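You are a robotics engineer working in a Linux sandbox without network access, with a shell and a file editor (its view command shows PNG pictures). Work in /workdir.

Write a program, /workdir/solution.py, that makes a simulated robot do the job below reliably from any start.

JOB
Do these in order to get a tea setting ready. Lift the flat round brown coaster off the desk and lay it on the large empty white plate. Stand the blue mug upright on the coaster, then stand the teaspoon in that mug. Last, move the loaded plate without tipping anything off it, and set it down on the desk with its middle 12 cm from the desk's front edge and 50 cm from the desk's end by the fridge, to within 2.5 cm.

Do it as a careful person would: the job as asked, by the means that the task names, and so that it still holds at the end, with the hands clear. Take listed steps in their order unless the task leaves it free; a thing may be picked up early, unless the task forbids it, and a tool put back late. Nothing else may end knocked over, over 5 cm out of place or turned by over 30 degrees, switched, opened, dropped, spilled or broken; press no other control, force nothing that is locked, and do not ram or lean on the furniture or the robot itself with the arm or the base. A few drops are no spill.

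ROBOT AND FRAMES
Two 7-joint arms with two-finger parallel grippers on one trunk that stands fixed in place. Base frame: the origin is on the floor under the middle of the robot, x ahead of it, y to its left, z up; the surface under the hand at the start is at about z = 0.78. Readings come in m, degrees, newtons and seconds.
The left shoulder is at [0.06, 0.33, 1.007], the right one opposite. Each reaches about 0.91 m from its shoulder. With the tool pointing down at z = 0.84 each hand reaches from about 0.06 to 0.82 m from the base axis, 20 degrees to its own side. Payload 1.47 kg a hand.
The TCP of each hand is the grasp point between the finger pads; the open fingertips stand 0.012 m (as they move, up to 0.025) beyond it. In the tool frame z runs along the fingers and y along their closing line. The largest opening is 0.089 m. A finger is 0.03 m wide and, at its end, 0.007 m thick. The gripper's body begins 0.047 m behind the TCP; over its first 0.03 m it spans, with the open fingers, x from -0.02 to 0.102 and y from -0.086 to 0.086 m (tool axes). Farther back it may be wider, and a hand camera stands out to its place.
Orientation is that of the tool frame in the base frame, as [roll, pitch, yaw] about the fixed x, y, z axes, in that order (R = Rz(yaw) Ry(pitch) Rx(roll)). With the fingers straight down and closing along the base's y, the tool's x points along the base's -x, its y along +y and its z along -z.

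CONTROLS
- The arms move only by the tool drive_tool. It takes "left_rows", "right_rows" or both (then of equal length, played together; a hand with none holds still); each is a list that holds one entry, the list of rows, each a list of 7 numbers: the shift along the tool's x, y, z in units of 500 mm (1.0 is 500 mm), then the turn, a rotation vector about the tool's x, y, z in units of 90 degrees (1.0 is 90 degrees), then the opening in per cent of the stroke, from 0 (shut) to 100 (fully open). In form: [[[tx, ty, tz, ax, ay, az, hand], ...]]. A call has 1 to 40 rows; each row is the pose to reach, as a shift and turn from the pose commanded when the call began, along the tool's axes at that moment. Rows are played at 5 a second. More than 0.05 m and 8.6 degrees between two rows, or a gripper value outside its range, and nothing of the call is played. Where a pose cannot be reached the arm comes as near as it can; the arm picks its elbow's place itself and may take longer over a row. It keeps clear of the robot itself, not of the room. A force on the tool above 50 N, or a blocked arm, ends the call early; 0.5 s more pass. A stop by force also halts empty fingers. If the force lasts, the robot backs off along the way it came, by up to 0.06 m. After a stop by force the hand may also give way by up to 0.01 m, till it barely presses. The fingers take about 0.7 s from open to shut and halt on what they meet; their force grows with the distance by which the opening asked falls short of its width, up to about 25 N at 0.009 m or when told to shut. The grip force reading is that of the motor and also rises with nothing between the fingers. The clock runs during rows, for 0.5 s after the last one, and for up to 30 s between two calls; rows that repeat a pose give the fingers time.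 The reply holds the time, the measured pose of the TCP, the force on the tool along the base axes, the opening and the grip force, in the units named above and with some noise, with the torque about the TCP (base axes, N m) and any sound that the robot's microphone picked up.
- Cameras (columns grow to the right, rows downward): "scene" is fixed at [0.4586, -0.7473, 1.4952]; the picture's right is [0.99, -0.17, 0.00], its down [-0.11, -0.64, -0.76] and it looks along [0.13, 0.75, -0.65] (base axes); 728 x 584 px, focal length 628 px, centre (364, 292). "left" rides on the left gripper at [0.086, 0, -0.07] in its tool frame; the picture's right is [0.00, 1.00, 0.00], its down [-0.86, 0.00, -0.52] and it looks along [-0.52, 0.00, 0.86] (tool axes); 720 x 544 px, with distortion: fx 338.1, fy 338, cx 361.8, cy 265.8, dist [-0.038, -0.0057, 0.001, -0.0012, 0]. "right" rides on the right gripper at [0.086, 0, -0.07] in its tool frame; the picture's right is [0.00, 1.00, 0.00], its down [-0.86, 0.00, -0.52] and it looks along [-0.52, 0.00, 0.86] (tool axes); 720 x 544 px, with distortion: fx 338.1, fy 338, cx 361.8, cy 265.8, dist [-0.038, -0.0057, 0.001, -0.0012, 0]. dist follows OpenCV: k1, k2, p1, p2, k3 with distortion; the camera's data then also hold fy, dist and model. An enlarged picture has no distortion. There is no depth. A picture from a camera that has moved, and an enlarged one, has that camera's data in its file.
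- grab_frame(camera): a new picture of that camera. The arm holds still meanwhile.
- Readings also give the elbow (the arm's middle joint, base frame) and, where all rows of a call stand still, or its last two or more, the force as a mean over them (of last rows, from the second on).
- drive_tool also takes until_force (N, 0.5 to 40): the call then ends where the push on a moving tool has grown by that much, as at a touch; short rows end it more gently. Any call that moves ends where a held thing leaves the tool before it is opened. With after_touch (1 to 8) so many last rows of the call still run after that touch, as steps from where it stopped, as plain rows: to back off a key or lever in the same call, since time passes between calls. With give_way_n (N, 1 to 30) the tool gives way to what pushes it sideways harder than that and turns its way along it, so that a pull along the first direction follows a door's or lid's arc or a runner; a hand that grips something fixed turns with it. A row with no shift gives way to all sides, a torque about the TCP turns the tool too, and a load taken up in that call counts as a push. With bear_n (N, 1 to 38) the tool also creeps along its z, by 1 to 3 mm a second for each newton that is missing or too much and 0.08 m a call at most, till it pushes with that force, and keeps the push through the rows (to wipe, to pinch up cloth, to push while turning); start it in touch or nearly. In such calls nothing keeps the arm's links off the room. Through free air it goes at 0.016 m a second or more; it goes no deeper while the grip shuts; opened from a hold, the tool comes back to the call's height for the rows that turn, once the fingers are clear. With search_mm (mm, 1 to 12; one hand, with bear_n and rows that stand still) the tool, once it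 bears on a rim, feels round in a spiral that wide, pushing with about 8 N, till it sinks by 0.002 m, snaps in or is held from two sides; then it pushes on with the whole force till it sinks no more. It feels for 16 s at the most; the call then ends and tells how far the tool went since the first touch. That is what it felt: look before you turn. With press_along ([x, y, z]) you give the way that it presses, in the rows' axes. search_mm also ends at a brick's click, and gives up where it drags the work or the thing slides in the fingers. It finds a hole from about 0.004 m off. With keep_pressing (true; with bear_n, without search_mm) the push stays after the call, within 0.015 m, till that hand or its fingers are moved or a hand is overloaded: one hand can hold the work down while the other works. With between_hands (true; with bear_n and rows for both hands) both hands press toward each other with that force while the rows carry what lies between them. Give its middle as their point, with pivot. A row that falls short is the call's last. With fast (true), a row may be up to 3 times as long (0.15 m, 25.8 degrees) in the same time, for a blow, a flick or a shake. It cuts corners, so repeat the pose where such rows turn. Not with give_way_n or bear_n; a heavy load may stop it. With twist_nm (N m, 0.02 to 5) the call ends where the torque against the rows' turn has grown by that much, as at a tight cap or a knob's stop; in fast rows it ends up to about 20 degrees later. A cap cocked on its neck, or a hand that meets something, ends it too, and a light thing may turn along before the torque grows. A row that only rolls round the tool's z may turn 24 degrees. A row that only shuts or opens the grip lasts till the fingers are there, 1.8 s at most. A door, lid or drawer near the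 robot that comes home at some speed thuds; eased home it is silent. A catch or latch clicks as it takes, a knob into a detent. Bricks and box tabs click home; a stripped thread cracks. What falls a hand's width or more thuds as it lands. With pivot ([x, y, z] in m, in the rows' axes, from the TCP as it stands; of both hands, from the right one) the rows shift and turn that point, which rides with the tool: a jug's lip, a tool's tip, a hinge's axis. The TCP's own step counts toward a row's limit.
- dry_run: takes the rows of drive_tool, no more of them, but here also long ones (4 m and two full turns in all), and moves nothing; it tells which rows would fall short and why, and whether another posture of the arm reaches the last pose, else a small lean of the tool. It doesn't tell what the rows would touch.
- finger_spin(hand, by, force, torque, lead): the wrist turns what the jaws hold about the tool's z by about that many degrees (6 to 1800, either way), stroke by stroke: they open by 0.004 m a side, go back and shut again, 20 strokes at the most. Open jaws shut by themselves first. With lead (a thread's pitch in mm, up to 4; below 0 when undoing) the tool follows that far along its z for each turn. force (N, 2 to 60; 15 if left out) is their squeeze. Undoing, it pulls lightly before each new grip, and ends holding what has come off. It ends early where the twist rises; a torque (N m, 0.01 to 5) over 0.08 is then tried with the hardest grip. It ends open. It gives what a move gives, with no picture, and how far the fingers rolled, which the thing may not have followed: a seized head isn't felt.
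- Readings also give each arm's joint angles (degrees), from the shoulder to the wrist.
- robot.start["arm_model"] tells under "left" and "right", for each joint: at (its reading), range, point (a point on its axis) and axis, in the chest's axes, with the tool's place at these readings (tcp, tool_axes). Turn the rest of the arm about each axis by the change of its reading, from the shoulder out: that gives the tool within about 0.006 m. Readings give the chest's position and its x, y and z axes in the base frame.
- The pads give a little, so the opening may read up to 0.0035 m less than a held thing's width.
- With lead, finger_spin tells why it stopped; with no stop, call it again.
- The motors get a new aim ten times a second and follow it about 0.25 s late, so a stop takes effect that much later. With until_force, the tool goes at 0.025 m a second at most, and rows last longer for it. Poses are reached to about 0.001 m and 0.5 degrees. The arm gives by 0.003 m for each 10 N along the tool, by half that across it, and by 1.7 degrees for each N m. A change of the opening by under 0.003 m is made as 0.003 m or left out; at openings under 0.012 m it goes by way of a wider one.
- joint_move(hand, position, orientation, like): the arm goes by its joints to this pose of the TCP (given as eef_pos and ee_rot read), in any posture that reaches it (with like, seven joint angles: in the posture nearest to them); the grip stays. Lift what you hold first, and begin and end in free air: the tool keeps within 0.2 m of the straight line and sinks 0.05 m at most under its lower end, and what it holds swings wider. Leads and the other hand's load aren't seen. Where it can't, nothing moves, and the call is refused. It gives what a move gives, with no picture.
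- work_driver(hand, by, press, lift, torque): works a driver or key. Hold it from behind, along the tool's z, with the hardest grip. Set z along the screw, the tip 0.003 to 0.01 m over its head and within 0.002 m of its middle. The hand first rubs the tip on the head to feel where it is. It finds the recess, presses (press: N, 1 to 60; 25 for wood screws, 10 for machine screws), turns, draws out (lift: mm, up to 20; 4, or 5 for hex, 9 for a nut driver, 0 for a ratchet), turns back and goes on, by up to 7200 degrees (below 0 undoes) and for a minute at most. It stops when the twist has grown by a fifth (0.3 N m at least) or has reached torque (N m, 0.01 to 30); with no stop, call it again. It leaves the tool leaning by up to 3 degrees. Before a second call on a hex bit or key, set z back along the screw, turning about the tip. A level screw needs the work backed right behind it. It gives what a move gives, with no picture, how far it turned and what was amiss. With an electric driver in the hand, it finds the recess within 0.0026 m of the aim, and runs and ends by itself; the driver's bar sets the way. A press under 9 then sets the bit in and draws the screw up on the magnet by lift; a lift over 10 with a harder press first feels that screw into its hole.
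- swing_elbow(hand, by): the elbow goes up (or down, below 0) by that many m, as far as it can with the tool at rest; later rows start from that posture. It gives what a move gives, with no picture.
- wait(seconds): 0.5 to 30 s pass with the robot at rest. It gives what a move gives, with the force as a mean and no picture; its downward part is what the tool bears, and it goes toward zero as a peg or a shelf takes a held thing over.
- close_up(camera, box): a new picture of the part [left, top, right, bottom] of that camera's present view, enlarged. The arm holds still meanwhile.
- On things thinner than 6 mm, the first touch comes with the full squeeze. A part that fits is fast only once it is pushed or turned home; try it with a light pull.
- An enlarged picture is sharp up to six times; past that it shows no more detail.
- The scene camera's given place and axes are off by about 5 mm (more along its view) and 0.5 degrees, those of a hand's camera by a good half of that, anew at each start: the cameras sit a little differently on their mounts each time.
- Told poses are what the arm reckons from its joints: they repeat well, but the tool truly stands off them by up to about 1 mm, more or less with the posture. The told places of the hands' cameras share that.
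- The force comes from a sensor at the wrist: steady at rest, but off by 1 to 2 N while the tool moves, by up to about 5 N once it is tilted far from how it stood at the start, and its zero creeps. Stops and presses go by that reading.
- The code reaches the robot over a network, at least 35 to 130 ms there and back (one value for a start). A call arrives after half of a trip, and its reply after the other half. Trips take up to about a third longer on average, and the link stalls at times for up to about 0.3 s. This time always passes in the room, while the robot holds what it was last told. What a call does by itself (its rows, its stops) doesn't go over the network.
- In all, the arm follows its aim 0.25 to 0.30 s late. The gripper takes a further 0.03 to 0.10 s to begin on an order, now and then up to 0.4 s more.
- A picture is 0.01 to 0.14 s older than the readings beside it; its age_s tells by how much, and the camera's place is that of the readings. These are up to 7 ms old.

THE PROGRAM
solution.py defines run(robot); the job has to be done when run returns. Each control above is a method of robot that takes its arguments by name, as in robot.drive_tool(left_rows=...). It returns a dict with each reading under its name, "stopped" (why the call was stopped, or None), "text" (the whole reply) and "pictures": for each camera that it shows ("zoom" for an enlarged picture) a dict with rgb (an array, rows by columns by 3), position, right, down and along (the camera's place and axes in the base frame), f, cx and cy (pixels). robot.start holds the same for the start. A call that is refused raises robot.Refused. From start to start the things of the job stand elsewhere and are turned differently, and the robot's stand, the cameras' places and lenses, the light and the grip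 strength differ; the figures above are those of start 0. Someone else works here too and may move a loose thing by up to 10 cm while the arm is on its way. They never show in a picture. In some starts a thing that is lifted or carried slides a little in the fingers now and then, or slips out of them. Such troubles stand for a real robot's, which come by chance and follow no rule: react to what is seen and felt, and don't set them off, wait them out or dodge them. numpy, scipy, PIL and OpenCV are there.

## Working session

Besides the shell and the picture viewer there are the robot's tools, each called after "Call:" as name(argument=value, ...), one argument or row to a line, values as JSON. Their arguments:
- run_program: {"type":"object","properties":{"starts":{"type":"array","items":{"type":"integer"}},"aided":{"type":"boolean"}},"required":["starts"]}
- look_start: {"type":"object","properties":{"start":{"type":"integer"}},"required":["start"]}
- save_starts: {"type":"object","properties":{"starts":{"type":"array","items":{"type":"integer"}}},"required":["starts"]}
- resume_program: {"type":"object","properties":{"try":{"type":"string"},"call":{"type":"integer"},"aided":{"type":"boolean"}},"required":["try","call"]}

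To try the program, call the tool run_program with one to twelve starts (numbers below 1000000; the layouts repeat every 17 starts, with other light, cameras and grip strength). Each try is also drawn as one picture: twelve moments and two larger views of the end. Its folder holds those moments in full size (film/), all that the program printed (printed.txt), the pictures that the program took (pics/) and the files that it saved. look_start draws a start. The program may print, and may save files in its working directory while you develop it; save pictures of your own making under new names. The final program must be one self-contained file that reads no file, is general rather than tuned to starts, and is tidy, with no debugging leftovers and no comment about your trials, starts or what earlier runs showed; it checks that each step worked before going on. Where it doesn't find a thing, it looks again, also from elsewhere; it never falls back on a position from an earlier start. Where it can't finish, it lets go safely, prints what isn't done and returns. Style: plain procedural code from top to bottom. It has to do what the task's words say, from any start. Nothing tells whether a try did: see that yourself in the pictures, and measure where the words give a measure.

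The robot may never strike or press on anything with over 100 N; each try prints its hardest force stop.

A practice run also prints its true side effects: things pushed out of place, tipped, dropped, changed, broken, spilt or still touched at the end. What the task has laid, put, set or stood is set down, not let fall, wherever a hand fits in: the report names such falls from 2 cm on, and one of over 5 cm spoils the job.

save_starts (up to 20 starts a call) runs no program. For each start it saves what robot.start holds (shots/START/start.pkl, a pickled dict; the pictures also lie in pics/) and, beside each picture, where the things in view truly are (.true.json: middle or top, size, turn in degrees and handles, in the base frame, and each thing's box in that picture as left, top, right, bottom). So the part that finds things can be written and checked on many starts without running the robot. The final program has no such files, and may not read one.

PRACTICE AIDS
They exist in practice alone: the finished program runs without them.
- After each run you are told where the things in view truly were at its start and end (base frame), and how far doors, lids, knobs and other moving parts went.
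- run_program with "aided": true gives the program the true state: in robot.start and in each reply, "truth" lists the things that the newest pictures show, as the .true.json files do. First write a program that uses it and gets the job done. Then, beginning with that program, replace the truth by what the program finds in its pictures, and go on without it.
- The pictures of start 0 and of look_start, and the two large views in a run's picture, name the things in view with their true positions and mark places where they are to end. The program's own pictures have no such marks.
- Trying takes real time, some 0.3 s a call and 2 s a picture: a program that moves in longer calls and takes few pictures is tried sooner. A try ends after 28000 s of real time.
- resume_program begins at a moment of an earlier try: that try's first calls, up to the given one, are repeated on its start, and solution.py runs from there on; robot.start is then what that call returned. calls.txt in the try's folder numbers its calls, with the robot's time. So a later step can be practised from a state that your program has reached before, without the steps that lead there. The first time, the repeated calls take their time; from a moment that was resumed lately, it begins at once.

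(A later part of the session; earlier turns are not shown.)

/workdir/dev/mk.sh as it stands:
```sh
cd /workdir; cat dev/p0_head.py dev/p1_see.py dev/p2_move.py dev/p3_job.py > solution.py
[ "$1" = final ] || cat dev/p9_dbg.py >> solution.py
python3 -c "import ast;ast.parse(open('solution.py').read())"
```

```bash
cd /workdir && sh dev/mk.sh final && wc -l solution.py && awk 'length>120' solution.py | wc -l; grep -c DEBUG solution.py; ls; python3 -c "import ast;ast.parse(open('solution.py').read())"; sed -n 1,400p solution.py
```

```text
1392 solution.py
0
0
dev
pics
runs
shots
solution.py
start0
"""Tea setting: coaster onto the plate, mug onto the coaster, teaspoon into the mug, plate to its place.

The coaster is wider than the jaws, so it is carried between the lower pads of both hands. The mug is
pinched by its wall, the teaspoon by the end of its handle, and the loaded plate by its rim with both hands.
Lengths are in metres, angles in degrees, and places in the base frame unless said otherwise.
"""
import cv2
import numpy as np
from scipy.optimize import least_squares
from scipy.spatial.transform import Rotation

HANDS = ("left", "right")
UP = np.array([0.0, 0.0, 1.0])

FROM_FRONT, FROM_END = 0.12, 0.50
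DESK_HEIGHT, DESK_DEPTH, EDGE_ROUNDING = 0.78, 0.68, 0.003
WORK_AREA = (0.28, 1.06, -0.72, 0.66)
COASTER_R, COASTER_H = 0.050, 0.006
PLATE_R, PLATE_H, PLATE_FLOOR = 0.099, 0.020, 0.006
MUG_R, MUG_H, WALL_R, HANDLE_R = 0.039, 0.095, 0.0375, 0.077
MUG_BASE = PLATE_FLOOR + COASTER_H
SPOON_L = 0.140

CLEAR, HOVER, CARRY = 0.25, 0.125, 0.035
ATTEMPTS = 8
STROKE = 0.0888
FINGER_W = 0.030

# What is known during one run: the robot, its last readings, and where things were last seen.
S = {}


class GiveUp(Exception):
    """A step could not be done."""


# ---------------------------------------------------------------- geometry

def unit(v):
    return np.asarray(v, float) / np.linalg.norm(v)


def heading(yaw):
    return np.array([np.cos(np.radians(yaw)), np.sin(np.radians(yaw)), 0.0])


def bearing(v):
    return float(np.degrees(np.arctan2(v[1], v[0])))


def wrap(angle):
    return (angle + 180.0) % 360.0 - 180.0


def turn(axis, angle):
    return cv2.Rodrigues(np.asarray(axis, float) * np.radians(angle))[0]


def at(place, height):
    """The point that high above the desk."""
    return np.array([place[0], place[1], S["desk"] + height])


def apart(a, b):
    return float(np.hypot(a[0] - b[0], a[1] - b[1]))


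def tilted(yaw, tilt):
    """Tool axes with the fingers swung from straight down toward yaw, the camera ahead and on top."""
    return turn(UP, yaw) @ turn([0, 1, 0], -tilt) @ np.diag([1.0, -1.0, -1.0])


def tip_length(opening):
    """How far the fingertips stand beyond the TCP; they swing on links as they shut."""
    return np.sqrt(0.055 ** 2 - (opening / 2 - 0.0089) ** 2) - 0.030


# ---------------------------------------------------------------- readings and the arm's model

def pose(hand):
    r = S["readings"]
    return (np.array(r[hand + "_eef_pos"], float),
            Rotation.from_euler("xyz", r[hand + "_ee_rot"], degrees=True).as_matrix())


def reading(hand, name):
    return np.array(S["readings"][hand + "_" + name], float)


def load_arms(start):
    axes, chest = np.array(start["chest axes"]).T, np.array(start["chest position"])
    S["arm"] = {}
    for hand in HANDS:
        m = start["arm_model"][hand]
        u, _, v = np.linalg.svd(axes @ np.array(m["tool_axes"]).T)
        S["arm"][hand] = {"at": np.array(m["at"]), "range": np.array(m["range"]),
                          "axis": [unit(axes @ a) for a in m["axis"]],
                          "point": [axes @ p + chest for p in m["point"]],
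                          "tcp": axes @ m["tcp"] + chest, "tool": u @ v}


def forward(hand, joints):
    """The tool's place and axes, and each joint's axis and point, at these joint angles."""
    arm = S["arm"][hand]
    rot, offset, axes, points = np.eye(3), np.zeros(3), [], []
    for axis, point, change in zip(arm["axis"], arm["point"], joints - arm["at"]):
        axes.append(rot @ axis)
        points.append(rot @ point + offset)
        step = turn(axis, change)
        offset = offset + rot @ (point - step @ point)
        rot = rot @ step
    return rot @ arm["tcp"] + offset, rot @ arm["tool"], np.array(axes), np.array(points)


def shoulder(hand):
    return S["arm"][hand]["point"][0]


def side_of(hand):
    return 1 if hand == "left" else -1


def other(hand):
    return HANDS[hand == "left"]


def posture(hand, p, R):
    """Joint angles that reach a pose with the elbow up and the wrist as little wound as can be."""
    arm, outward = S["arm"][hand], bearing(p - shoulder(hand))
    roll = np.clip(wrap(bearing(R[:, 1]) + 90 - outward), -160, 160)
    rest = np.array([-side_of(hand) * outward, 5, 0, 110, 0, 60, side_of(hand) * roll])

    def misfit(joints):
        tcp, tool = forward(hand, joints)[:2]
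        return np.r_[100 * (tcp - p), 20 * (tool - R).ravel(), (joints - rest) * (0, 0, 0.01, 0, 0.002, 0, 0)]

    return least_squares(misfit, rest, bounds=(arm["range"] + (12, -12)).T, max_nfev=40).x


def spare_reach(hand, p, R):
    """How much farther the arm could stretch its wrist with the tool at this pose."""
    d = p - 0.2468 * R[:, 2] - shoulder(hand)
    ahead = d @ R[:, 2]
    return 0.6488 - np.hypot(ahead, np.linalg.norm(d - ahead * R[:, 2]) - 0.076)


# ---------------------------------------------------------------- pictures

def project(pic, points):
    """Pixels of points; those behind the camera land far outside the picture."""
    d = np.asarray(points, float) - pic["position"]
    depth = np.maximum(d @ pic["along"], 1e-3)
    x, y = d @ pic["right"] / depth, d @ pic["down"] / depth
    if pic.get("dist") is not None:
        k1, k2, p1, p2, k3 = pic["dist"]
        r2 = np.minimum(x * x + y * y, 2.5)
        k = 1 + k1 * r2 + k2 * r2 ** 2 + k3 * r2 ** 3
        a, b = np.clip(x, -2, 2), np.clip(y, -2, 2)
        x, y = x * k + 2 * p1 * a * b + p2 * (r2 + 2 * a * a), y * k + p1 * (r2 + 2 * b * b) + 2 * p2 * a * b
    pixels = np.stack([pic["cx"] + pic["f"] * x, pic["cy"] + pic.get("fy", pic["f"]) * y], -1)
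    return np.clip(pixels, -9000, 9000)


def hand_parts(opening):
    """Corners of the convex parts of a hand, in the tool frame: fingers, links, body, camera."""
    half, tip = opening / 2, tip_length(opening)
    parts = []
    for s in (1, -1):
        finger = [(half - 0.001, tip + 0.001), (half + 0.008, tip + 0.001), (half - 0.001, tip - 0.04),
                  (half + 0.014, tip - 0.04)]
        links = [(half, tip - 0.036), (half + 0.016, tip - 0.03), (half + 0.043, tip - 0.058),
                 (half + 0.04, -0.06), (half / 2, -0.055)]
        for outline in (finger, links):
            parts.append([(x, s * y, z) for x in (-0.0165, 0.0165) for y, z in outline])
    parts.append([(x, y, z) for x in (-0.022, 0.022) for y in (-0.06, 0.06) for z in (-0.046, -0.06)])
    parts.append([(x, y, z) for x in (-0.06, 0.04) for y in (-0.05, 0.05) for z in (-0.07, -0.17)])
    parts.append([(x, y, z) for x in (0.03, 0.108) for y in (-0.022, 0.022) for z in (-0.05, -0.11)])
    return [np.array(p) for p in parts]


def unhidden(pic, camera):
    """Mask of the pixels that the robot itself does not cover."""
    mask = np.ones(pic["rgb"].shape[:2], np.uint8)
    cube = np.array([(x, y, z) for x in (-1, 1) for y in (-1, 1) for z in (-1, 1)])
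    for hand in HANDS:
        p, R = pose(hand)
        parts = [p + part @ R.T for part in hand_parts(float(reading(hand, "opening")))]
        if hand == camera:
            parts = parts[:5]
        else:
            chain = [*forward(hand, reading(hand, "joint angles"))[3][[0, 3, 4, 6]], p - 0.18 * R[:, 2]]
            parts += [np.vstack([a + 0.055 * cube, b + 0.055 * cube]) for a, b in zip(chain, chain[1:])]
        for part in parts:
            part = part[(part - pic["position"]) @ pic["along"] > 0.01]
            if len(part) > 2:
                cv2.fillConvexPoly(mask, cv2.convexHull(project(pic, part).astype(np.int32)), 0)
    return cv2.erode(mask, np.ones((9, 9), np.uint8), borderType=cv2.BORDER_CONSTANT, borderValue=0)


def grid(area, step, height, pad=0.0):
    x, y = np.meshgrid(np.arange(area[0] - pad, area[1] + pad, step),
                       np.arange(area[2] - pad, area[3] + pad, step), indexing="ij")
    return np.stack([x, y, np.full_like(x, S["desk"] + height)], -1)


def sample(pic, points):
    """Colours at an array (rows, columns, 3) of points, and which of them are in plain view."""
    pixels = project(pic, points).astype(np.float32)
    return (cv2.remap(pic["colour"], pixels, None, cv2.INTER_LINEAR, borderMode=cv2.BORDER_REPLICATE),
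            cv2.remap(pic["free"], pixels, None, cv2.INTER_NEAREST).astype(np.float32))


def develop(pic, camera):
    """Add log brightness, redness and blueness, each taken against the desk as that camera shows it."""
    pic = {k: np.asarray(v) if isinstance(v, list) else v for k, v in pic.items()}
    r, g, b = cv2.split(np.log(cv2.GaussianBlur(pic["rgb"].astype(np.float32), (0, 0), 0.8) + 2))
    pic["colour"] = cv2.merge([(r + g + b) / 3, r - g, b - g])
    pic["free"] = unhidden(pic, camera)
    if camera not in S["desk colour"]:
        colour, seen = sample(pic, grid((0.42, 0.9, -0.4, 0.45), 0.005, 0))
        if seen.mean() > 0.1:
            S["desk colour"][camera] = np.median(colour[seen > 0], axis=0)
    pic["colour"] -= S["desk colour"].get(camera, np.median(pic["colour"], axis=(0, 1)))
    return pic


def ramp(x, low, high):
    return np.clip((x - low) / (high - low), 0, 1).astype(np.float32)


def spread(image, kernel):
    return cv2.filter2D(image, -1, kernel.astype(np.float32), borderType=cv2.BORDER_CONSTANT)


def offsets(reach, step):
    n = int(reach / step) + 1
    return np.mgrid[-n:n + 1, -n:n + 1] * step


def ring_mean(value, seen, inner, outer, step):
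    """Mean of value over the visible part of a ring about each cell, and the visible share of that ring."""
    r = np.hypot(*offsets(outer, step))
    kernel = (r >= inner) & (r <= outer)
    kernel = kernel / kernel.sum()
    share = spread(seen, kernel)
    return spread(value * seen, kernel) / np.maximum(share, 0.15), share


def circle_votes(colour, seen, radius, step, contrast):
    """For each cell, how much of the visible circle about it runs along an edge."""
    smooth = cv2.GaussianBlur(colour * np.float32([1, 1.5, 1.5]), (0, 0), 0.9)
    gx, gy = cv2.Sobel(smooth, -1, 0, 1) / 8, cv2.Sobel(smooth, -1, 1, 0) / 8
    size = np.sqrt((gx * gx + gy * gy).sum(-1)) + 1e-6
    scale = seen * size / (size + contrast) / size ** 2
    x, y = offsets(radius + 3 * step, step)
    kernel = np.exp(-((np.hypot(x, y) - radius) / (1.2 * step)) ** 2)
    kernel /= kernel.sum()
    twice = 2 * np.arctan2(y, x)
    votes = (spread((gx * gx - gy * gy).sum(-1) * scale, kernel * np.cos(twice))
             + spread(2 * (gx * gy).sum(-1) * scale, kernel * np.sin(twice)))
    return votes / np.maximum(spread(seen, kernel), 0.3)


def on_desk(points, margin):
    """Which points lie over the desk, at least margin inside its front edge, its end and the wall."""
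    d = points - S["corner"]
    depth = d @ S["inward"]
    return (depth > margin) & (depth < DESK_DEPTH - margin) & (d @ S["along"] > margin)


def within(points, area):
    x, y = points[..., 0], points[..., 1]
    return (x >= area[0]) & (x <= area[1]) & (y >= area[2]) & (y <= area[3]) & on_desk(points, 0.0)


def peak(points, score):
    best = np.unravel_index(np.argmax(score), score.shape)
    return {"at": points[best], "score": float(score[best])}


# ---------------------------------------------------------------- finding things
# Each finder searches an area of one picture and gives the best match with a score of up to 1.

def find_coaster(pic, area, step, base=0.0):
    points = grid(area, step, base + COASTER_H / 2, COASTER_R + 0.02)
    colour, seen = sample(pic, points)
    cork = ramp(colour[..., 1], 0.07, 0.17) * ramp(-colour[..., 2], 0.08, 0.2)
    inside, share = ring_mean(cork, seen, 0, COASTER_R - 0.003, step)
    outside, _ = ring_mean(cork, seen, COASTER_R + 0.005, COASTER_R + 0.015, step)
    edge = circle_votes(cv2.merge([cork] * 3), seen, COASTER_R, step, 0.15)
    score = (inside - outside) * ramp(share, 0.2, 0.4) * (0.5 + edge.clip(0, 0.7) / 1.4)
    return peak(points, score * within(points, area))


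def find_plate(pic, area, step, base=0.0):
    points = grid(area, step, base + PLATE_H - 0.001, PLATE_R + 0.03)
    colour, seen = sample(pic, points)
    tint = cv2.GaussianBlur(colour[..., 2], (0, 0), 0.002 / step)
    plain = ramp(-np.abs(colour[..., 1]), -0.16, -0.08) * ramp(-np.abs(tint - 0.07), -0.25, -0.15)
    inside, share = ring_mean(tint, seen * plain, PLATE_R - 0.025, PLATE_R - 0.004, step)
    outside, _ = ring_mean(tint, seen * plain, PLATE_R + 0.004, PLATE_R + 0.025, step)
    score = (ramp(inside - outside, 0.0, 0.05) * ramp(share, 0.1, 0.3)
             * circle_votes(colour, seen, PLATE_R, step, 0.008))
    return peak(points, score * within(points, area))


def blueness(colour):
    return colour[..., 2] - colour[..., 1]


def find_mouth(pic, area, step, base=0.0, walled=False):
    """The round white mouth of the upright mug; walled also asks for the blue wall below it."""
    points = grid(area, step, base + MUG_H, MUG_R + 0.01)
    colour, seen = sample(pic, points)
    tinted, _ = ring_mean(ramp(blueness(colour), 0.3, 0.55), seen, 0, MUG_R - 0.008, step)
    rim = circle_votes(colour, seen, MUG_R - 0.0015, step, 0.02) * (1 - tinted) * within(points, area)
    if not walled:
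        return peak(points, rim)
    cells = np.argsort(-rim, axis=None)[:4000]
    tops = points.reshape(-1, 3)[cells]
    facing = np.arctan2(*(pic["position"] - tops).T[[1, 0]])[:, None] + np.radians(np.arange(-50, 51, 20))
    ring = MUG_R * np.stack([np.cos(facing), np.sin(facing), 0 * facing], -1)
    colour, seen = sample(pic, np.hstack([tops[:, None] + ring - UP * down for down in (0.015, 0.04, 0.06, 0.08)]))
    blue = (ramp(blueness(colour), 0.6, 1.0) * seen).sum(1) / np.maximum(seen.sum(1), 6)
    return peak(tops, rim.ravel()[cells] * blue)


def find_mug(pic, area, step, base=0.0):
    """The upright mug. Close to where it is known to be its mouth is enough, as the wall hardly shows from above."""
    return find_mouth(pic, area, step, base, walled=area[1] - area[0] > 0.15)


def find_wall(pic, area, step, base=0.0):
    """The upright mug from the side, by the two edges of its blue wall."""
    tops = grid(area, step, base + MUG_H).reshape(-1, 3)
    x, y, _ = (tops - pic["position"]).T
    score = within(tops, area)
    for side in (1, -1):
        edge = np.arctan2(y, x) + side * np.arccos(-WALL_R / np.maximum(np.hypot(x, y), WALL_R))
        outward = np.stack([np.cos(edge), np.sin(edge), 0 * edge], -1)
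        strips = [np.stack([tops + (WALL_R + way * margin) * outward - UP * down
                            for margin in (0.0007, 0.002, 0.005) for down in np.arange(0.01, 0.08, 0.008)], 1)
                  for way in (-1, 1)]
        inside, outside = (ramp(blueness(sample(pic, strip)[0]), 0.3, 0.9).mean(1) for strip in strips)
        score = score * np.sqrt((inside - outside).clip(0))
    return peak(tops, score)


def handle_votes(pic, top):
    """For each of 72 bearings, the evidence that the mug's handle points that way."""
    arc = np.radians(np.arange(-60, 61, 15))
    out, down = MUG_R + 0.032 * np.cos(arc), 0.042 - 0.027 * np.sin(arc)
    points = top + np.array([np.outer(out, heading(a)) - np.outer(down, UP) for a in range(0, 360, 5)])
    colour, seen = sample(pic, points)
    body = [top + (MUG_R + 0.004) * heading(a) - UP * z for a in range(0, 360, 20) for z in (-0.002, MUG_H)]
    outline = cv2.convexHull(project(pic, body).astype(np.float32))
    clear = [[cv2.pointPolygonTest(outline, (float(u), float(v)), False) < 0 for u, v in row]
             for row in project(pic, points)]
    return ((ramp(blueness(colour), 0.25, 0.6) - 0.4) * seen * clear).mean(1)


def streak_in_mug(pic, top):
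    """The strength of the edges that run outward in the mouth seen from above; an empty mug shows only rings."""
    x, y = offsets(MUG_R, 0.001)
    light = cv2.GaussianBlur(sample(pic, top + np.stack([x, y, 0 * x], -1))[0][..., 0], (0, 0), 1.0)
    (gx, gy), r = np.gradient(light), np.hypot(x, y) + 1e-9
    return float(np.percentile((np.abs(gx * y - gy * x) / r)[r < 0.027], 97))


def spoon_shape(x, y, grow=0.0):
    """Bowl and handle of the teaspoon, with its middle at the origin and the bowl toward +x."""
    bowl = ((x - 0.047) / (0.023 + grow)) ** 2 + (y / (0.0145 + grow)) ** 2 < 1
    handle = (x > -SPOON_L / 2 - grow) & (x < 0.026) & (np.abs(y) < 0.003 - 0.02 * x + grow)
    return bowl, handle & ~bowl


def glints(light, step):
    """How much each cell stands out by a glint or a dark streak, and the brightness round about it."""
    levels = np.clip(light * 60 + 160, 0, 255).astype(np.uint8)
    ground = (cv2.medianBlur(levels, int(0.025 / step) * 2 + 1) - np.float32(160)) / 60
    streaks = cv2.morphologyEx(levels, cv2.MORPH_GRADIENT, np.ones((3, 3), np.uint8)) / 60
    return np.maximum(ramp(np.abs(light - ground), 0.07, 0.25), ramp(streaks, 0.12, 0.35)), ground


def find_spoon(pic, area, step, base=0.0, yaws=range(0, 360, 6), before=None):
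    """The lying teaspoon: a spoon-shaped patch of glints and dark streaks, other than the plate's rim and shadow.

    On or against the plate it is told by what has changed since the picture before, taken from the same place.
    """
    points = grid(area, step, base + 0.007, SPOON_L / 2 + 0.03)
    colour, seen = sample(pic, points)
    seen *= on_desk(points, 0.006)
    if before is None:
        seen *= np.abs(np.linalg.norm((points - S["last"]["plate"])[..., :2], axis=-1) - PLATE_R - 0.006) > 0.011
        odd, ground = glints(colour[..., 0], step)
        foreign = np.maximum.reduce([odd, ramp(np.abs(blueness(colour)), 0.25, 0.45), ramp(-ground, 0.83, 1.17)])
        odd, foreign = odd * seen, foreign * seen + 0.25 * (1 - seen)
    else:
        earlier, seen_earlier = sample(before, points)
        seen *= seen_earlier * (1 - cv2.dilate(glints(earlier[..., 0], step)[0], np.ones((3, 3))))
```

Call:
run_program(
  starts=[5000,5001,5002,5003,5004,5005,5006,5007,5008,5009,5010,5011],
  aided=false,
)

```text
start 5000: the program ran to its end; ended at 273 s after 182 calls; force stops 0; side effects: none; picture: runs/048_start5000/film.png
truly, at the start (base frame, m): coaster middle [0.464, 0.274, 0.783], turned 6.0 degrees; side plate middle [0.486, 0.008, 0.79], turned 82.0 degrees; mug middle [0.913, 0.317, 0.827], turned 19.0 degrees; teaspoon middle [0.547, -0.304, 0.787], turned 79.0 degrees; desk top fridge end top [0.69, 0.26, 0.78], turned -90.0 degrees
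truly, at the end (base frame, m): coaster middle [0.457, 0.175, 0.789], turned 7.0 degrees; side plate middle [0.46, 0.173, 0.79], turned 82.0 degrees; mug middle [0.47, 0.174, 0.84], turned -16.0 degrees; teaspoon middle [0.457, 0.199, 0.862], turned -87.0 degrees; desk top fridge end top [0.69, 0.26, 0.78], turned -90.0 degrees; lid middle [0.73, -0.5, 0.978], turned -82.0 degrees; green rag middle [0.453, 0.559, 0.787], its own corners [[0.346, 0.631, 0.783], [0.349, 0.616, 0.79], [0.526, 0.65, 0.79], [0.525, 0.653, 0.783]], 53% lying open; plum drink bottle middle [0.73, -0.5, 0.881], turned -82.0 degrees
truly, parts that move: wide desk drawer slides from 0 (shut) to 340 (open) mm: 0 at the start, 0 to 0 on the way, 0 at the end; chair seat turns from 0 (shut) to 360 (open) degrees: 0 at the start, 0 to 0 on the way, 0 at the end; surface cleaner bottle trigger turns from 0 (shut) to 20 (open) degrees: -0 at the start, -0 to -0 on the way, -0 at the end
The tea setting is ready.

start 5001: the program ran to its end; ended at 284 s after 186 calls; force stops 0; side effects: none; picture: runs/048_start5001/film.png
truly, at the start (base frame, m): coaster middle [0.495, 0.188, 0.783], turned -59.0 degrees; side plate middle [0.585, -0.082, 0.79], turned -171.0 degrees; mug middle [0.824, 0.156, 0.827], turned -13.0 degrees; teaspoon middle [0.65, -0.508, 0.787], turned -8.0 degrees; desk top fridge end top [0.69, 0.16, 0.78], turned -90.0 degrees
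truly, at the end (base frame, m): coaster middle [0.461, 0.069, 0.789], turned -58.0 degrees; side plate middle [0.464, 0.073, 0.79], turned -171.0 degrees; mug middle [0.477, 0.053, 0.84], turned -33.0 degrees; teaspoon middle [0.468, 0.082, 0.862], turned -111.0 degrees; desk top fridge end top [0.69, 0.16, 0.78], turned -90.0 degrees; green rag middle [0.453, 0.459, 0.787], its own corners [[0.347, 0.531, 0.783], [0.349, 0.516, 0.79], [0.526, 0.55, 0.79], [0.525, 0.553, 0.783]], 53% lying open; lid middle [0.73, -0.6, 0.978], turned -82.0 degrees
truly, parts that move: wide desk drawer slides from 0 (shut) to 340 (open) mm: 0 at the start, 0 to 0 on the way, 0 at the end; chair seat turns from 0 (shut) to 360 (open) degrees: 0 at the start, 0 to 0 on the way, 0 at the end; top desk drawer slides from 0 (shut) to 340 (open) mm: 0 at the start, 0 to 0 on the way, 0 at the end; surface cleaner bottle trigger turns from 0 (shut) to 20 (open) degrees: -0 at the start, -0 to -0 on the way, -0 at the end; middle desk drawer slides from 0 (shut) to 340 (open) mm: 0 at the start, 0 to 0 on the way, 0 at the end
The tea setting is ready.

start 5002: the program ran to its end; ended at 257 s after 180 calls; force stops 0; side effects: none; picture: runs/048_start5002/film.png
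truly, at the start (base frame, m): coaster middle [0.536, 0.283, 0.783], turned 141.0 degrees; side plate middle [0.428, -0.131, 0.79], turned 86.0 degrees; mug middle [0.721, 0.2, 0.827], turned -134.0 degrees; teaspoon middle [0.485, -0.456, 0.787], turned -88.0 degrees; desk top fridge end top [0.69, 0.21, 0.78], turned -90.0 degrees
truly, at the end (base frame, m): coaster middle [0.451, 0.12, 0.789], turned 146.0 degrees; side plate middle [0.453, 0.12, 0.79], turned 86.0 degrees; mug middle [0.44, 0.123, 0.84], turned 178.0 degrees; teaspoon middle [0.462, 0.143, 0.862], turned -96.0 degrees; desk top fridge end top [0.69, 0.21, 0.78], turned -90.0 degrees; green rag middle [0.453, 0.509, 0.787], its own corners [[0.346, 0.581, 0.783], [0.349, 0.566, 0.79], [0.526, 0.6, 0.79], [0.525, 0.603, 0.783]], 53% lying open; lid middle [0.73, -0.55, 0.978], turned -82.0 degrees; plum drink bottle middle [0.73, -0.55, 0.881], turned -82.0 degrees
truly, parts that move: chair seat turns from 0 (shut) to 360 (open) degrees: 0 at the start, 0 to 0 on the way, 0 at the end; top desk drawer slides from 0 (shut) to 340 (open) mm: 0 at the start, 0 to 0 on the way, 0 at the end
The tea setting is ready.

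start 5003: the program ran to its end; ended at 242 s after 164 calls; force stops 0; side effects: none; picture: runs/048_start5003/film.png
truly, at the start (base frame, m): coaster middle [0.575, 0.21, 0.783], turned 61.0 degrees; side plate middle [0.576, -0.081, 0.79], turned 2.0 degrees; mug middle [0.803, 0.191, 0.827], turned -158.0 degrees; teaspoon middle [0.445, -0.272, 0.787], turned 31.0 degrees; desk top fridge end top [0.69, 0.21, 0.78], turned -90.0 degrees
truly, at the end (base frame, m): coaster middle [0.464, 0.124, 0.789], turned 66.0 degrees; side plate middle [0.462, 0.124, 0.79], turned 6.0 degrees; mug middle [0.446, 0.123, 0.84], turned -175.0 degrees; teaspoon middle [0.465, 0.145, 0.862], turned -102.0 degrees; desk top fridge end top [0.69, 0.21, 0.78], turned -90.0 degrees; green rag middle [0.453, 0.509, 0.787], its own corners [[0.347, 0.581, 0.783], [0.349, 0.566, 0.79], [0.526, 0.6, 0.79], [0.525, 0.603, 0.783]], 53% lying open; plum drink bottle middle [0.73, -0.55, 0.881], turned -82.0 degrees
truly, parts that move: chair seat turns from 0 (shut) to 360 (open) degrees: 0 at the start, 0 to 0 on the way, 0 at the end; top desk drawer slides from 0 (shut) to 340 (open) mm: 0 at the start, 0 to 0 on the way, 0 at the end; middle desk drawer slides from 0 (shut) to 340 (open) mm: 0 at the start, 0 to 0 on the way, 0 at the end
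The tea setting is ready.

start 5004: the program ran to its end; ended at 259 s after 175 calls; force stops 0; side effects: none; picture: runs/048_start5004/film.png
truly, at the start (base frame, m): coaster middle [0.486, 0.264, 0.783], turned 139.0 degrees; side plate middle [0.608, -0.02, 0.79], turned 6.0 degrees; mug middle [0.79, 0.223, 0.827], turned 42.0 degrees; teaspoon middle [0.597, -0.197, 0.787], turned 165.0 degrees; desk top fridge end top [0.69, 0.26, 0.78], turned -90.0 degrees
truly, at the end (base frame, m): coaster middle [0.467, 0.161, 0.789], turned 151.0 degrees; side plate middle [0.465, 0.163, 0.79], turned 17.0 degrees; mug middle [0.483, 0.167, 0.84], turned 31.0 degrees; teaspoon middle [0.47, 0.178, 0.862], turned -93.0 degrees; desk top fridge end top [0.69, 0.26, 0.78], turned -90.0 degrees; lid middle [0.73, -0.5, 0.978], turned -82.0 degrees; green rag middle [0.453, 0.559, 0.787], its own corners [[0.347, 0.631, 0.783], [0.349, 0.616, 0.79], [0.526, 0.65, 0.79], [0.525, 0.653, 0.783]], 53% lying open; plum drink bottle middle [0.73, -0.5, 0.881], turned -82.0 degrees
truly, parts that move: chair seat turns from 0 (shut) to 360 (open) degrees: 0 at the start, 0 to 0 on the way, 0 at the end; surface cleaner bottle trigger turns from 0 (shut) to 20 (open) degrees: -0 at the start, -0 to -0 on the way, -0 at the end
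The tea setting is ready.

start 5005: the program ran to its end; ended at 299 s after 188 calls; force stops 0; side effects: none; picture: runs/048_start5005/film.png
truly, at the start (base frame, m): coaster middle [0.673, 0.167, 0.783], turned 167.0 degrees; side plate middle [0.795, -0.017, 0.79], turned -179.0 degrees; mug middle [0.934, 0.175, 0.827], turned 90.0 degrees; teaspoon middle [0.492, -0.273, 0.787], turned 41.0 degrees; desk top fridge end top [0.74, 0.26, 0.78], turned -90.0 degrees
truly, at the end (base frame, m): coaster middle [0.514, 0.171, 0.789], turned -170.0 degrees; side plate middle [0.513, 0.174, 0.79], turned -157.0 degrees; mug middle [0.518, 0.179, 0.84], turned 59.0 degrees; teaspoon middle [0.509, 0.181, 0.861], turned -95.0 degrees; desk top fridge end top [0.74, 0.26, 0.78], turned -90.0 degrees; green rag middle [0.503, 0.559, 0.787], its own corners [[0.397, 0.631, 0.783], [0.399, 0.616, 0.79], [0.576, 0.65, 0.79], [0.575, 0.653, 0.783]], 53% lying open; lid middle [0.78, -0.5, 0.978], turned -82.0 degrees
truly, parts that move: wide desk drawer slides from 0 (shut) to 340 (open) mm: 0 at the start, 0 to 0 on the way, 0 at the end; chair seat turns from 0 (shut) to 360 (open) degrees: 0 at the start, 0 to 0 on the way, 0 at the end; top desk drawer slides from 0 (shut) to 340 (open) mm: 0 at the start, 0 to 0 on the way, 0 at the end; middle desk drawer slides from 0 (shut) to 340 (open) mm: 0 at the start, 0 to 0 on the way, 0 at the end
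The tea setting is ready.

start 5006: the program ran to its end; ended at 266 s after 180 calls; force stops 0; side effects: none; picture: runs/048_start5006/film.png
truly, at the start (base frame, m): coaster middle [0.463, 0.182, 0.783], turned -155.0 degrees; side plate middle [0.622, -0.034, 0.79], turned -95.0 degrees; mug middle [0.929, 0.256, 0.827], turned -152.0 degrees; teaspoon middle [0.437, -0.323, 0.787], turned -170.0 degrees; desk top fridge end top [0.69, 0.21, 0.78], turned -90.0 degrees
truly, at the end (base frame, m): coaster middle [0.46, 0.112, 0.789], turned -159.0 degrees; side plate middle [0.459, 0.118, 0.79], turned -100.0 degrees; mug middle [0.446, 0.107, 0.84], turned 163.0 degrees; teaspoon middle [0.471, 0.12, 0.862], turned -112.0 degrees; desk top fridge end top [0.69, 0.21, 0.78], turned -90.0 degrees; green rag middle [0.453, 0.509, 0.787], its own corners [[0.346, 0.581, 0.783], [0.349, 0.566, 0.79], [0.526, 0.6, 0.79], [0.525, 0.603, 0.783]], 53% lying open; lid middle [0.73, -0.55, 0.978], turned -82.0 degrees; plum drink bottle middle [0.73, -0.55, 0.881], turned -82.0 degrees
truly, parts that move: chair seat turns from 0 (shut) to 360 (open) degrees: 0 at the start, 0 to 0 on the way, 0 at the end; top desk drawer slides from 0 (shut) to 340 (open) mm: 0 at the start, 0 to 0 on the way, 0 at the end
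The tea setting is ready.

start 5007: the program ran to its end; ended at 264 s after 179 calls; force stops 0; side effects: none; picture: runs/048_start5007/film.png
truly, at the start (base frame, m): coaster middle [0.635, 0.304, 0.783], turned -149.0 degrees; side plate middle [0.536, -0.048, 0.79], turned 1.0 degrees; mug middle [0.744, 0.145, 0.827], turned 88.0 degrees; teaspoon middle [0.398, -0.308, 0.787], turned -127.0 degrees; desk top fridge end top [0.69, 0.21, 0.78], turned -90.0 degrees
truly, at the end (base frame, m): coaster middle [0.456, 0.122, 0.789], turned -148.0 degrees; side plate middle [0.457, 0.121, 0.79], turned 1.0 degrees; mug middle [0.471, 0.132, 0.84], turned 33.0 degrees; teaspoon middle [0.458, 0.14, 0.861], turned -103.0 degrees; desk top fridge end top [0.69, 0.21, 0.78], turned -90.0 degrees; green rag middle [0.453, 0.509, 0.787], its own corners [[0.347, 0.581, 0.783], [0.349, 0.566, 0.79], [0.526, 0.6, 0.79], [0.525, 0.603, 0.783]], 53% lying open; lid middle [0.73, -0.55, 0.978], turned -82.0 degrees; plum drink bottle middle [0.73, -0.55, 0.881], turned -82.0 degrees
truly, parts that move: chair seat turns from 0 (shut) to 360 (open) degrees: 0 at the start, 0 to 0 on the way, 0 at the end
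The tea setting is ready.

start 5008: the program ran to its end; ended at 270 s after 180 calls; force stops 0; side effects: none; picture: runs/048_start5008/film.png
truly, at the start (base frame, m): coaster middle [0.448, 0.234, 0.783], turned -124.0 degrees; side plate middle [0.519, -0.07, 0.79], turned -5.0 degrees; mug middle [0.829, 0.07, 0.827], turned -122.0 degrees; teaspoon middle [0.504, -0.436, 0.787], turned 25.0 degrees; desk top fridge end top [0.69, 0.21, 0.78], turned -90.0 degrees
truly, at the end (base frame, m): coaster middle [0.46, 0.125, 0.789], turned -122.0 degrees; side plate middle [0.464, 0.124, 0.79], turned -3.0 degrees; mug middle [0.443, 0.115, 0.84], turned -140.0 degrees; teaspoon middle [0.457, 0.146, 0.861], turned -96.0 degrees; desk top fridge end top [0.69, 0.21, 0.78], turned -90.0 degrees; green rag middle [0.453, 0.509, 0.787], its own corners [[0.346, 0.581, 0.783], [0.349, 0.566, 0.79], [0.526, 0.6, 0.79], [0.525, 0.603, 0.783]], 53% lying open; lid middle [0.73, -0.55, 0.978], turned -82.0 degrees; plum drink bottle middle [0.73, -0.55, 0.881], turned -82.0 degrees
truly, parts that move: wide desk drawer slides from 0 (shut) to 340 (open) mm: 0 at the start, 0 to 0 on the way, 0 at the end; chair seat turns from 0 (shut) to 360 (open) degrees: 0 at the start, 0 to 0 on the way, 0 at the end
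The tea setting is ready.

start 5009: the program ran to its end; ended at 259 s after 177 calls; force stops 0; side effects: none; picture: runs/048_start5009/film.png
truly, at the start (base frame, m): coaster middle [0.44, 0.109, 0.783], turned 8.0 degrees; side plate middle [0.676, 0.11, 0.79], turned 95.0 degrees; mug middle [0.642, 0.345, 0.827], turned -128.0 degrees; teaspoon middle [0.548, -0.374, 0.787], turned -175.0 degrees; desk top fridge end top [0.69, 0.21, 0.78], turned -90.0 degrees; green rag middle [0.453, 0.509, 0.787], its own corners [[0.347, 0.581, 0.783], [0.349, 0.566, 0.79], [0.526, 0.6, 0.79], [0.525, 0.603, 0.783]], 53% lying open; wide desk drawer middle [0.552, 0.224, 0.67], slid to 0.0 (shut 0.0, open 0.34)
truly, at the end (base frame, m): coaster middle [0.462, 0.115, 0.789], turned 9.0 degrees; side plate middle [0.46, 0.118, 0.79], turned 95.0 degrees; mug middle [0.448, 0.101, 0.84], turned -148.0 degrees; teaspoon middle [0.467, 0.128, 0.861], turned -95.0 degrees; desk top fridge end top [0.69, 0.21, 0.78], turned -90.0 degrees; green rag middle [0.453, 0.509, 0.787], its own corners [[0.347, 0.581, 0.783], [0.349, 0.566, 0.79], [0.526, 0.6, 0.79], [0.525, 0.603, 0.783]], 53% lying open; lid middle [0.73, -0.55, 0.978], turned -82.0 degrees; plum drink bottle middle [0.73, -0.55, 0.881], turned -82.0 degrees
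truly, parts that move: wide desk drawer slides from 0 (shut) to 340 (open) mm: 0 at the start, 0 to 0 on the way, 0 at the end; chair seat turns from 0 (shut) to 360 (open) degrees: 0 at the start, 0 to 0 on the way, 0 at the end; top desk drawer slides from 0 (shut) to 340 (open) mm: 0 at the start, 0 to 0 on the way, 0 at the end
The tea setting is ready.

start 5010: the program ran to its end; ended at 232 s after 159 calls; force stops 0; side effects: none; picture: runs/048_start5010/film.png
truly, at the start (base frame, m): coaster middle [0.431, 0.072, 0.783], turned -150.0 degrees; side plate middle [0.736, -0.041, 0.79], turned 82.0 degrees; mug middle [0.665, 0.273, 0.827], turned -1.0 degrees; teaspoon middle [0.414, -0.153, 0.787], turned -134.0 degrees; desk top fridge end top [0.69, 0.26, 0.78], turned -90.0 degrees
truly, at the end (base frame, m): coaster middle [0.459, 0.168, 0.789], turned -125.0 degrees; side plate middle [0.461, 0.167, 0.79], turned 107.0 degrees; mug middle [0.475, 0.169, 0.84], turned 0.0 degrees; teaspoon middle [0.456, 0.187, 0.861], turned -85.0 degrees; desk top fridge end top [0.69, 0.26, 0.78], turned -90.0 degrees; lid middle [0.73, -0.5, 0.978], turned -82.0 degrees; green rag middle [0.453, 0.559, 0.787], its own corners [[0.347, 0.631, 0.783], [0.349, 0.616, 0.79], [0.526, 0.65, 0.79], [0.525, 0.653, 0.783]], 53% lying open; plum drink bottle middle [0.73, -0.5, 0.881], turned -82.0 degrees
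truly, parts that move: wide desk drawer slides from 0 (shut) to 340 (open) mm: 0 at the start, 0 to 0 on the way, 0 at the end; chair seat turns from 0 (shut) to 360 (open) degrees: 0 at the start, 0 to 0 on the way, 0 at the end
The tea setting is ready.

start 5011: the program ran to its end; ended at 265 s after 179 calls; force stops 0; side effects: none; picture: runs/048_start5011/film.png
truly, at the start (base frame, m): coaster middle [0.423, 0.014, 0.783], turned -85.0 degrees; side plate middle [0.706, -0.049, 0.79], turned 10.0 degrees; mug middle [0.594, 0.198, 0.827], turned 5.0 degrees; teaspoon middle [0.487, -0.458, 0.787], turned 78.0 degrees; desk top fridge end top [0.69, 0.21, 0.78], turned -90.0 degrees
truly, at the end (base frame, m): coaster middle [0.46, 0.117, 0.789], turned -105.0 degrees; side plate middle [0.464, 0.122, 0.79], turned 19.0 degrees; mug middle [0.475, 0.12, 0.84], turned -6.0 degrees; teaspoon middle [0.46, 0.138, 0.86], turned -102.0 degrees; desk top fridge end top [0.69, 0.21, 0.78], turned -90.0 degrees; green rag middle [0.453, 0.509, 0.787], its own corners [[0.347, 0.581, 0.783], [0.349, 0.566, 0.79], [0.526, 0.6, 0.79], [0.525, 0.603, 0.783]], 53% lying open; lid middle [0.73, -0.55, 0.978], turned -82.0 degrees; plum drink bottle middle [0.73, -0.55, 0.881], turned -82.0 degrees
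truly, parts that move: wide desk drawer slides from 0 (shut) to 340 (open) mm: 0 at the start, 0 to 0 on the way, 0 at the end; chair seat turns from 0 (shut) to 360 (open) degrees: 0 at the start, 0 to 0 on the way, 0 at the end
The tea setting is ready.
```

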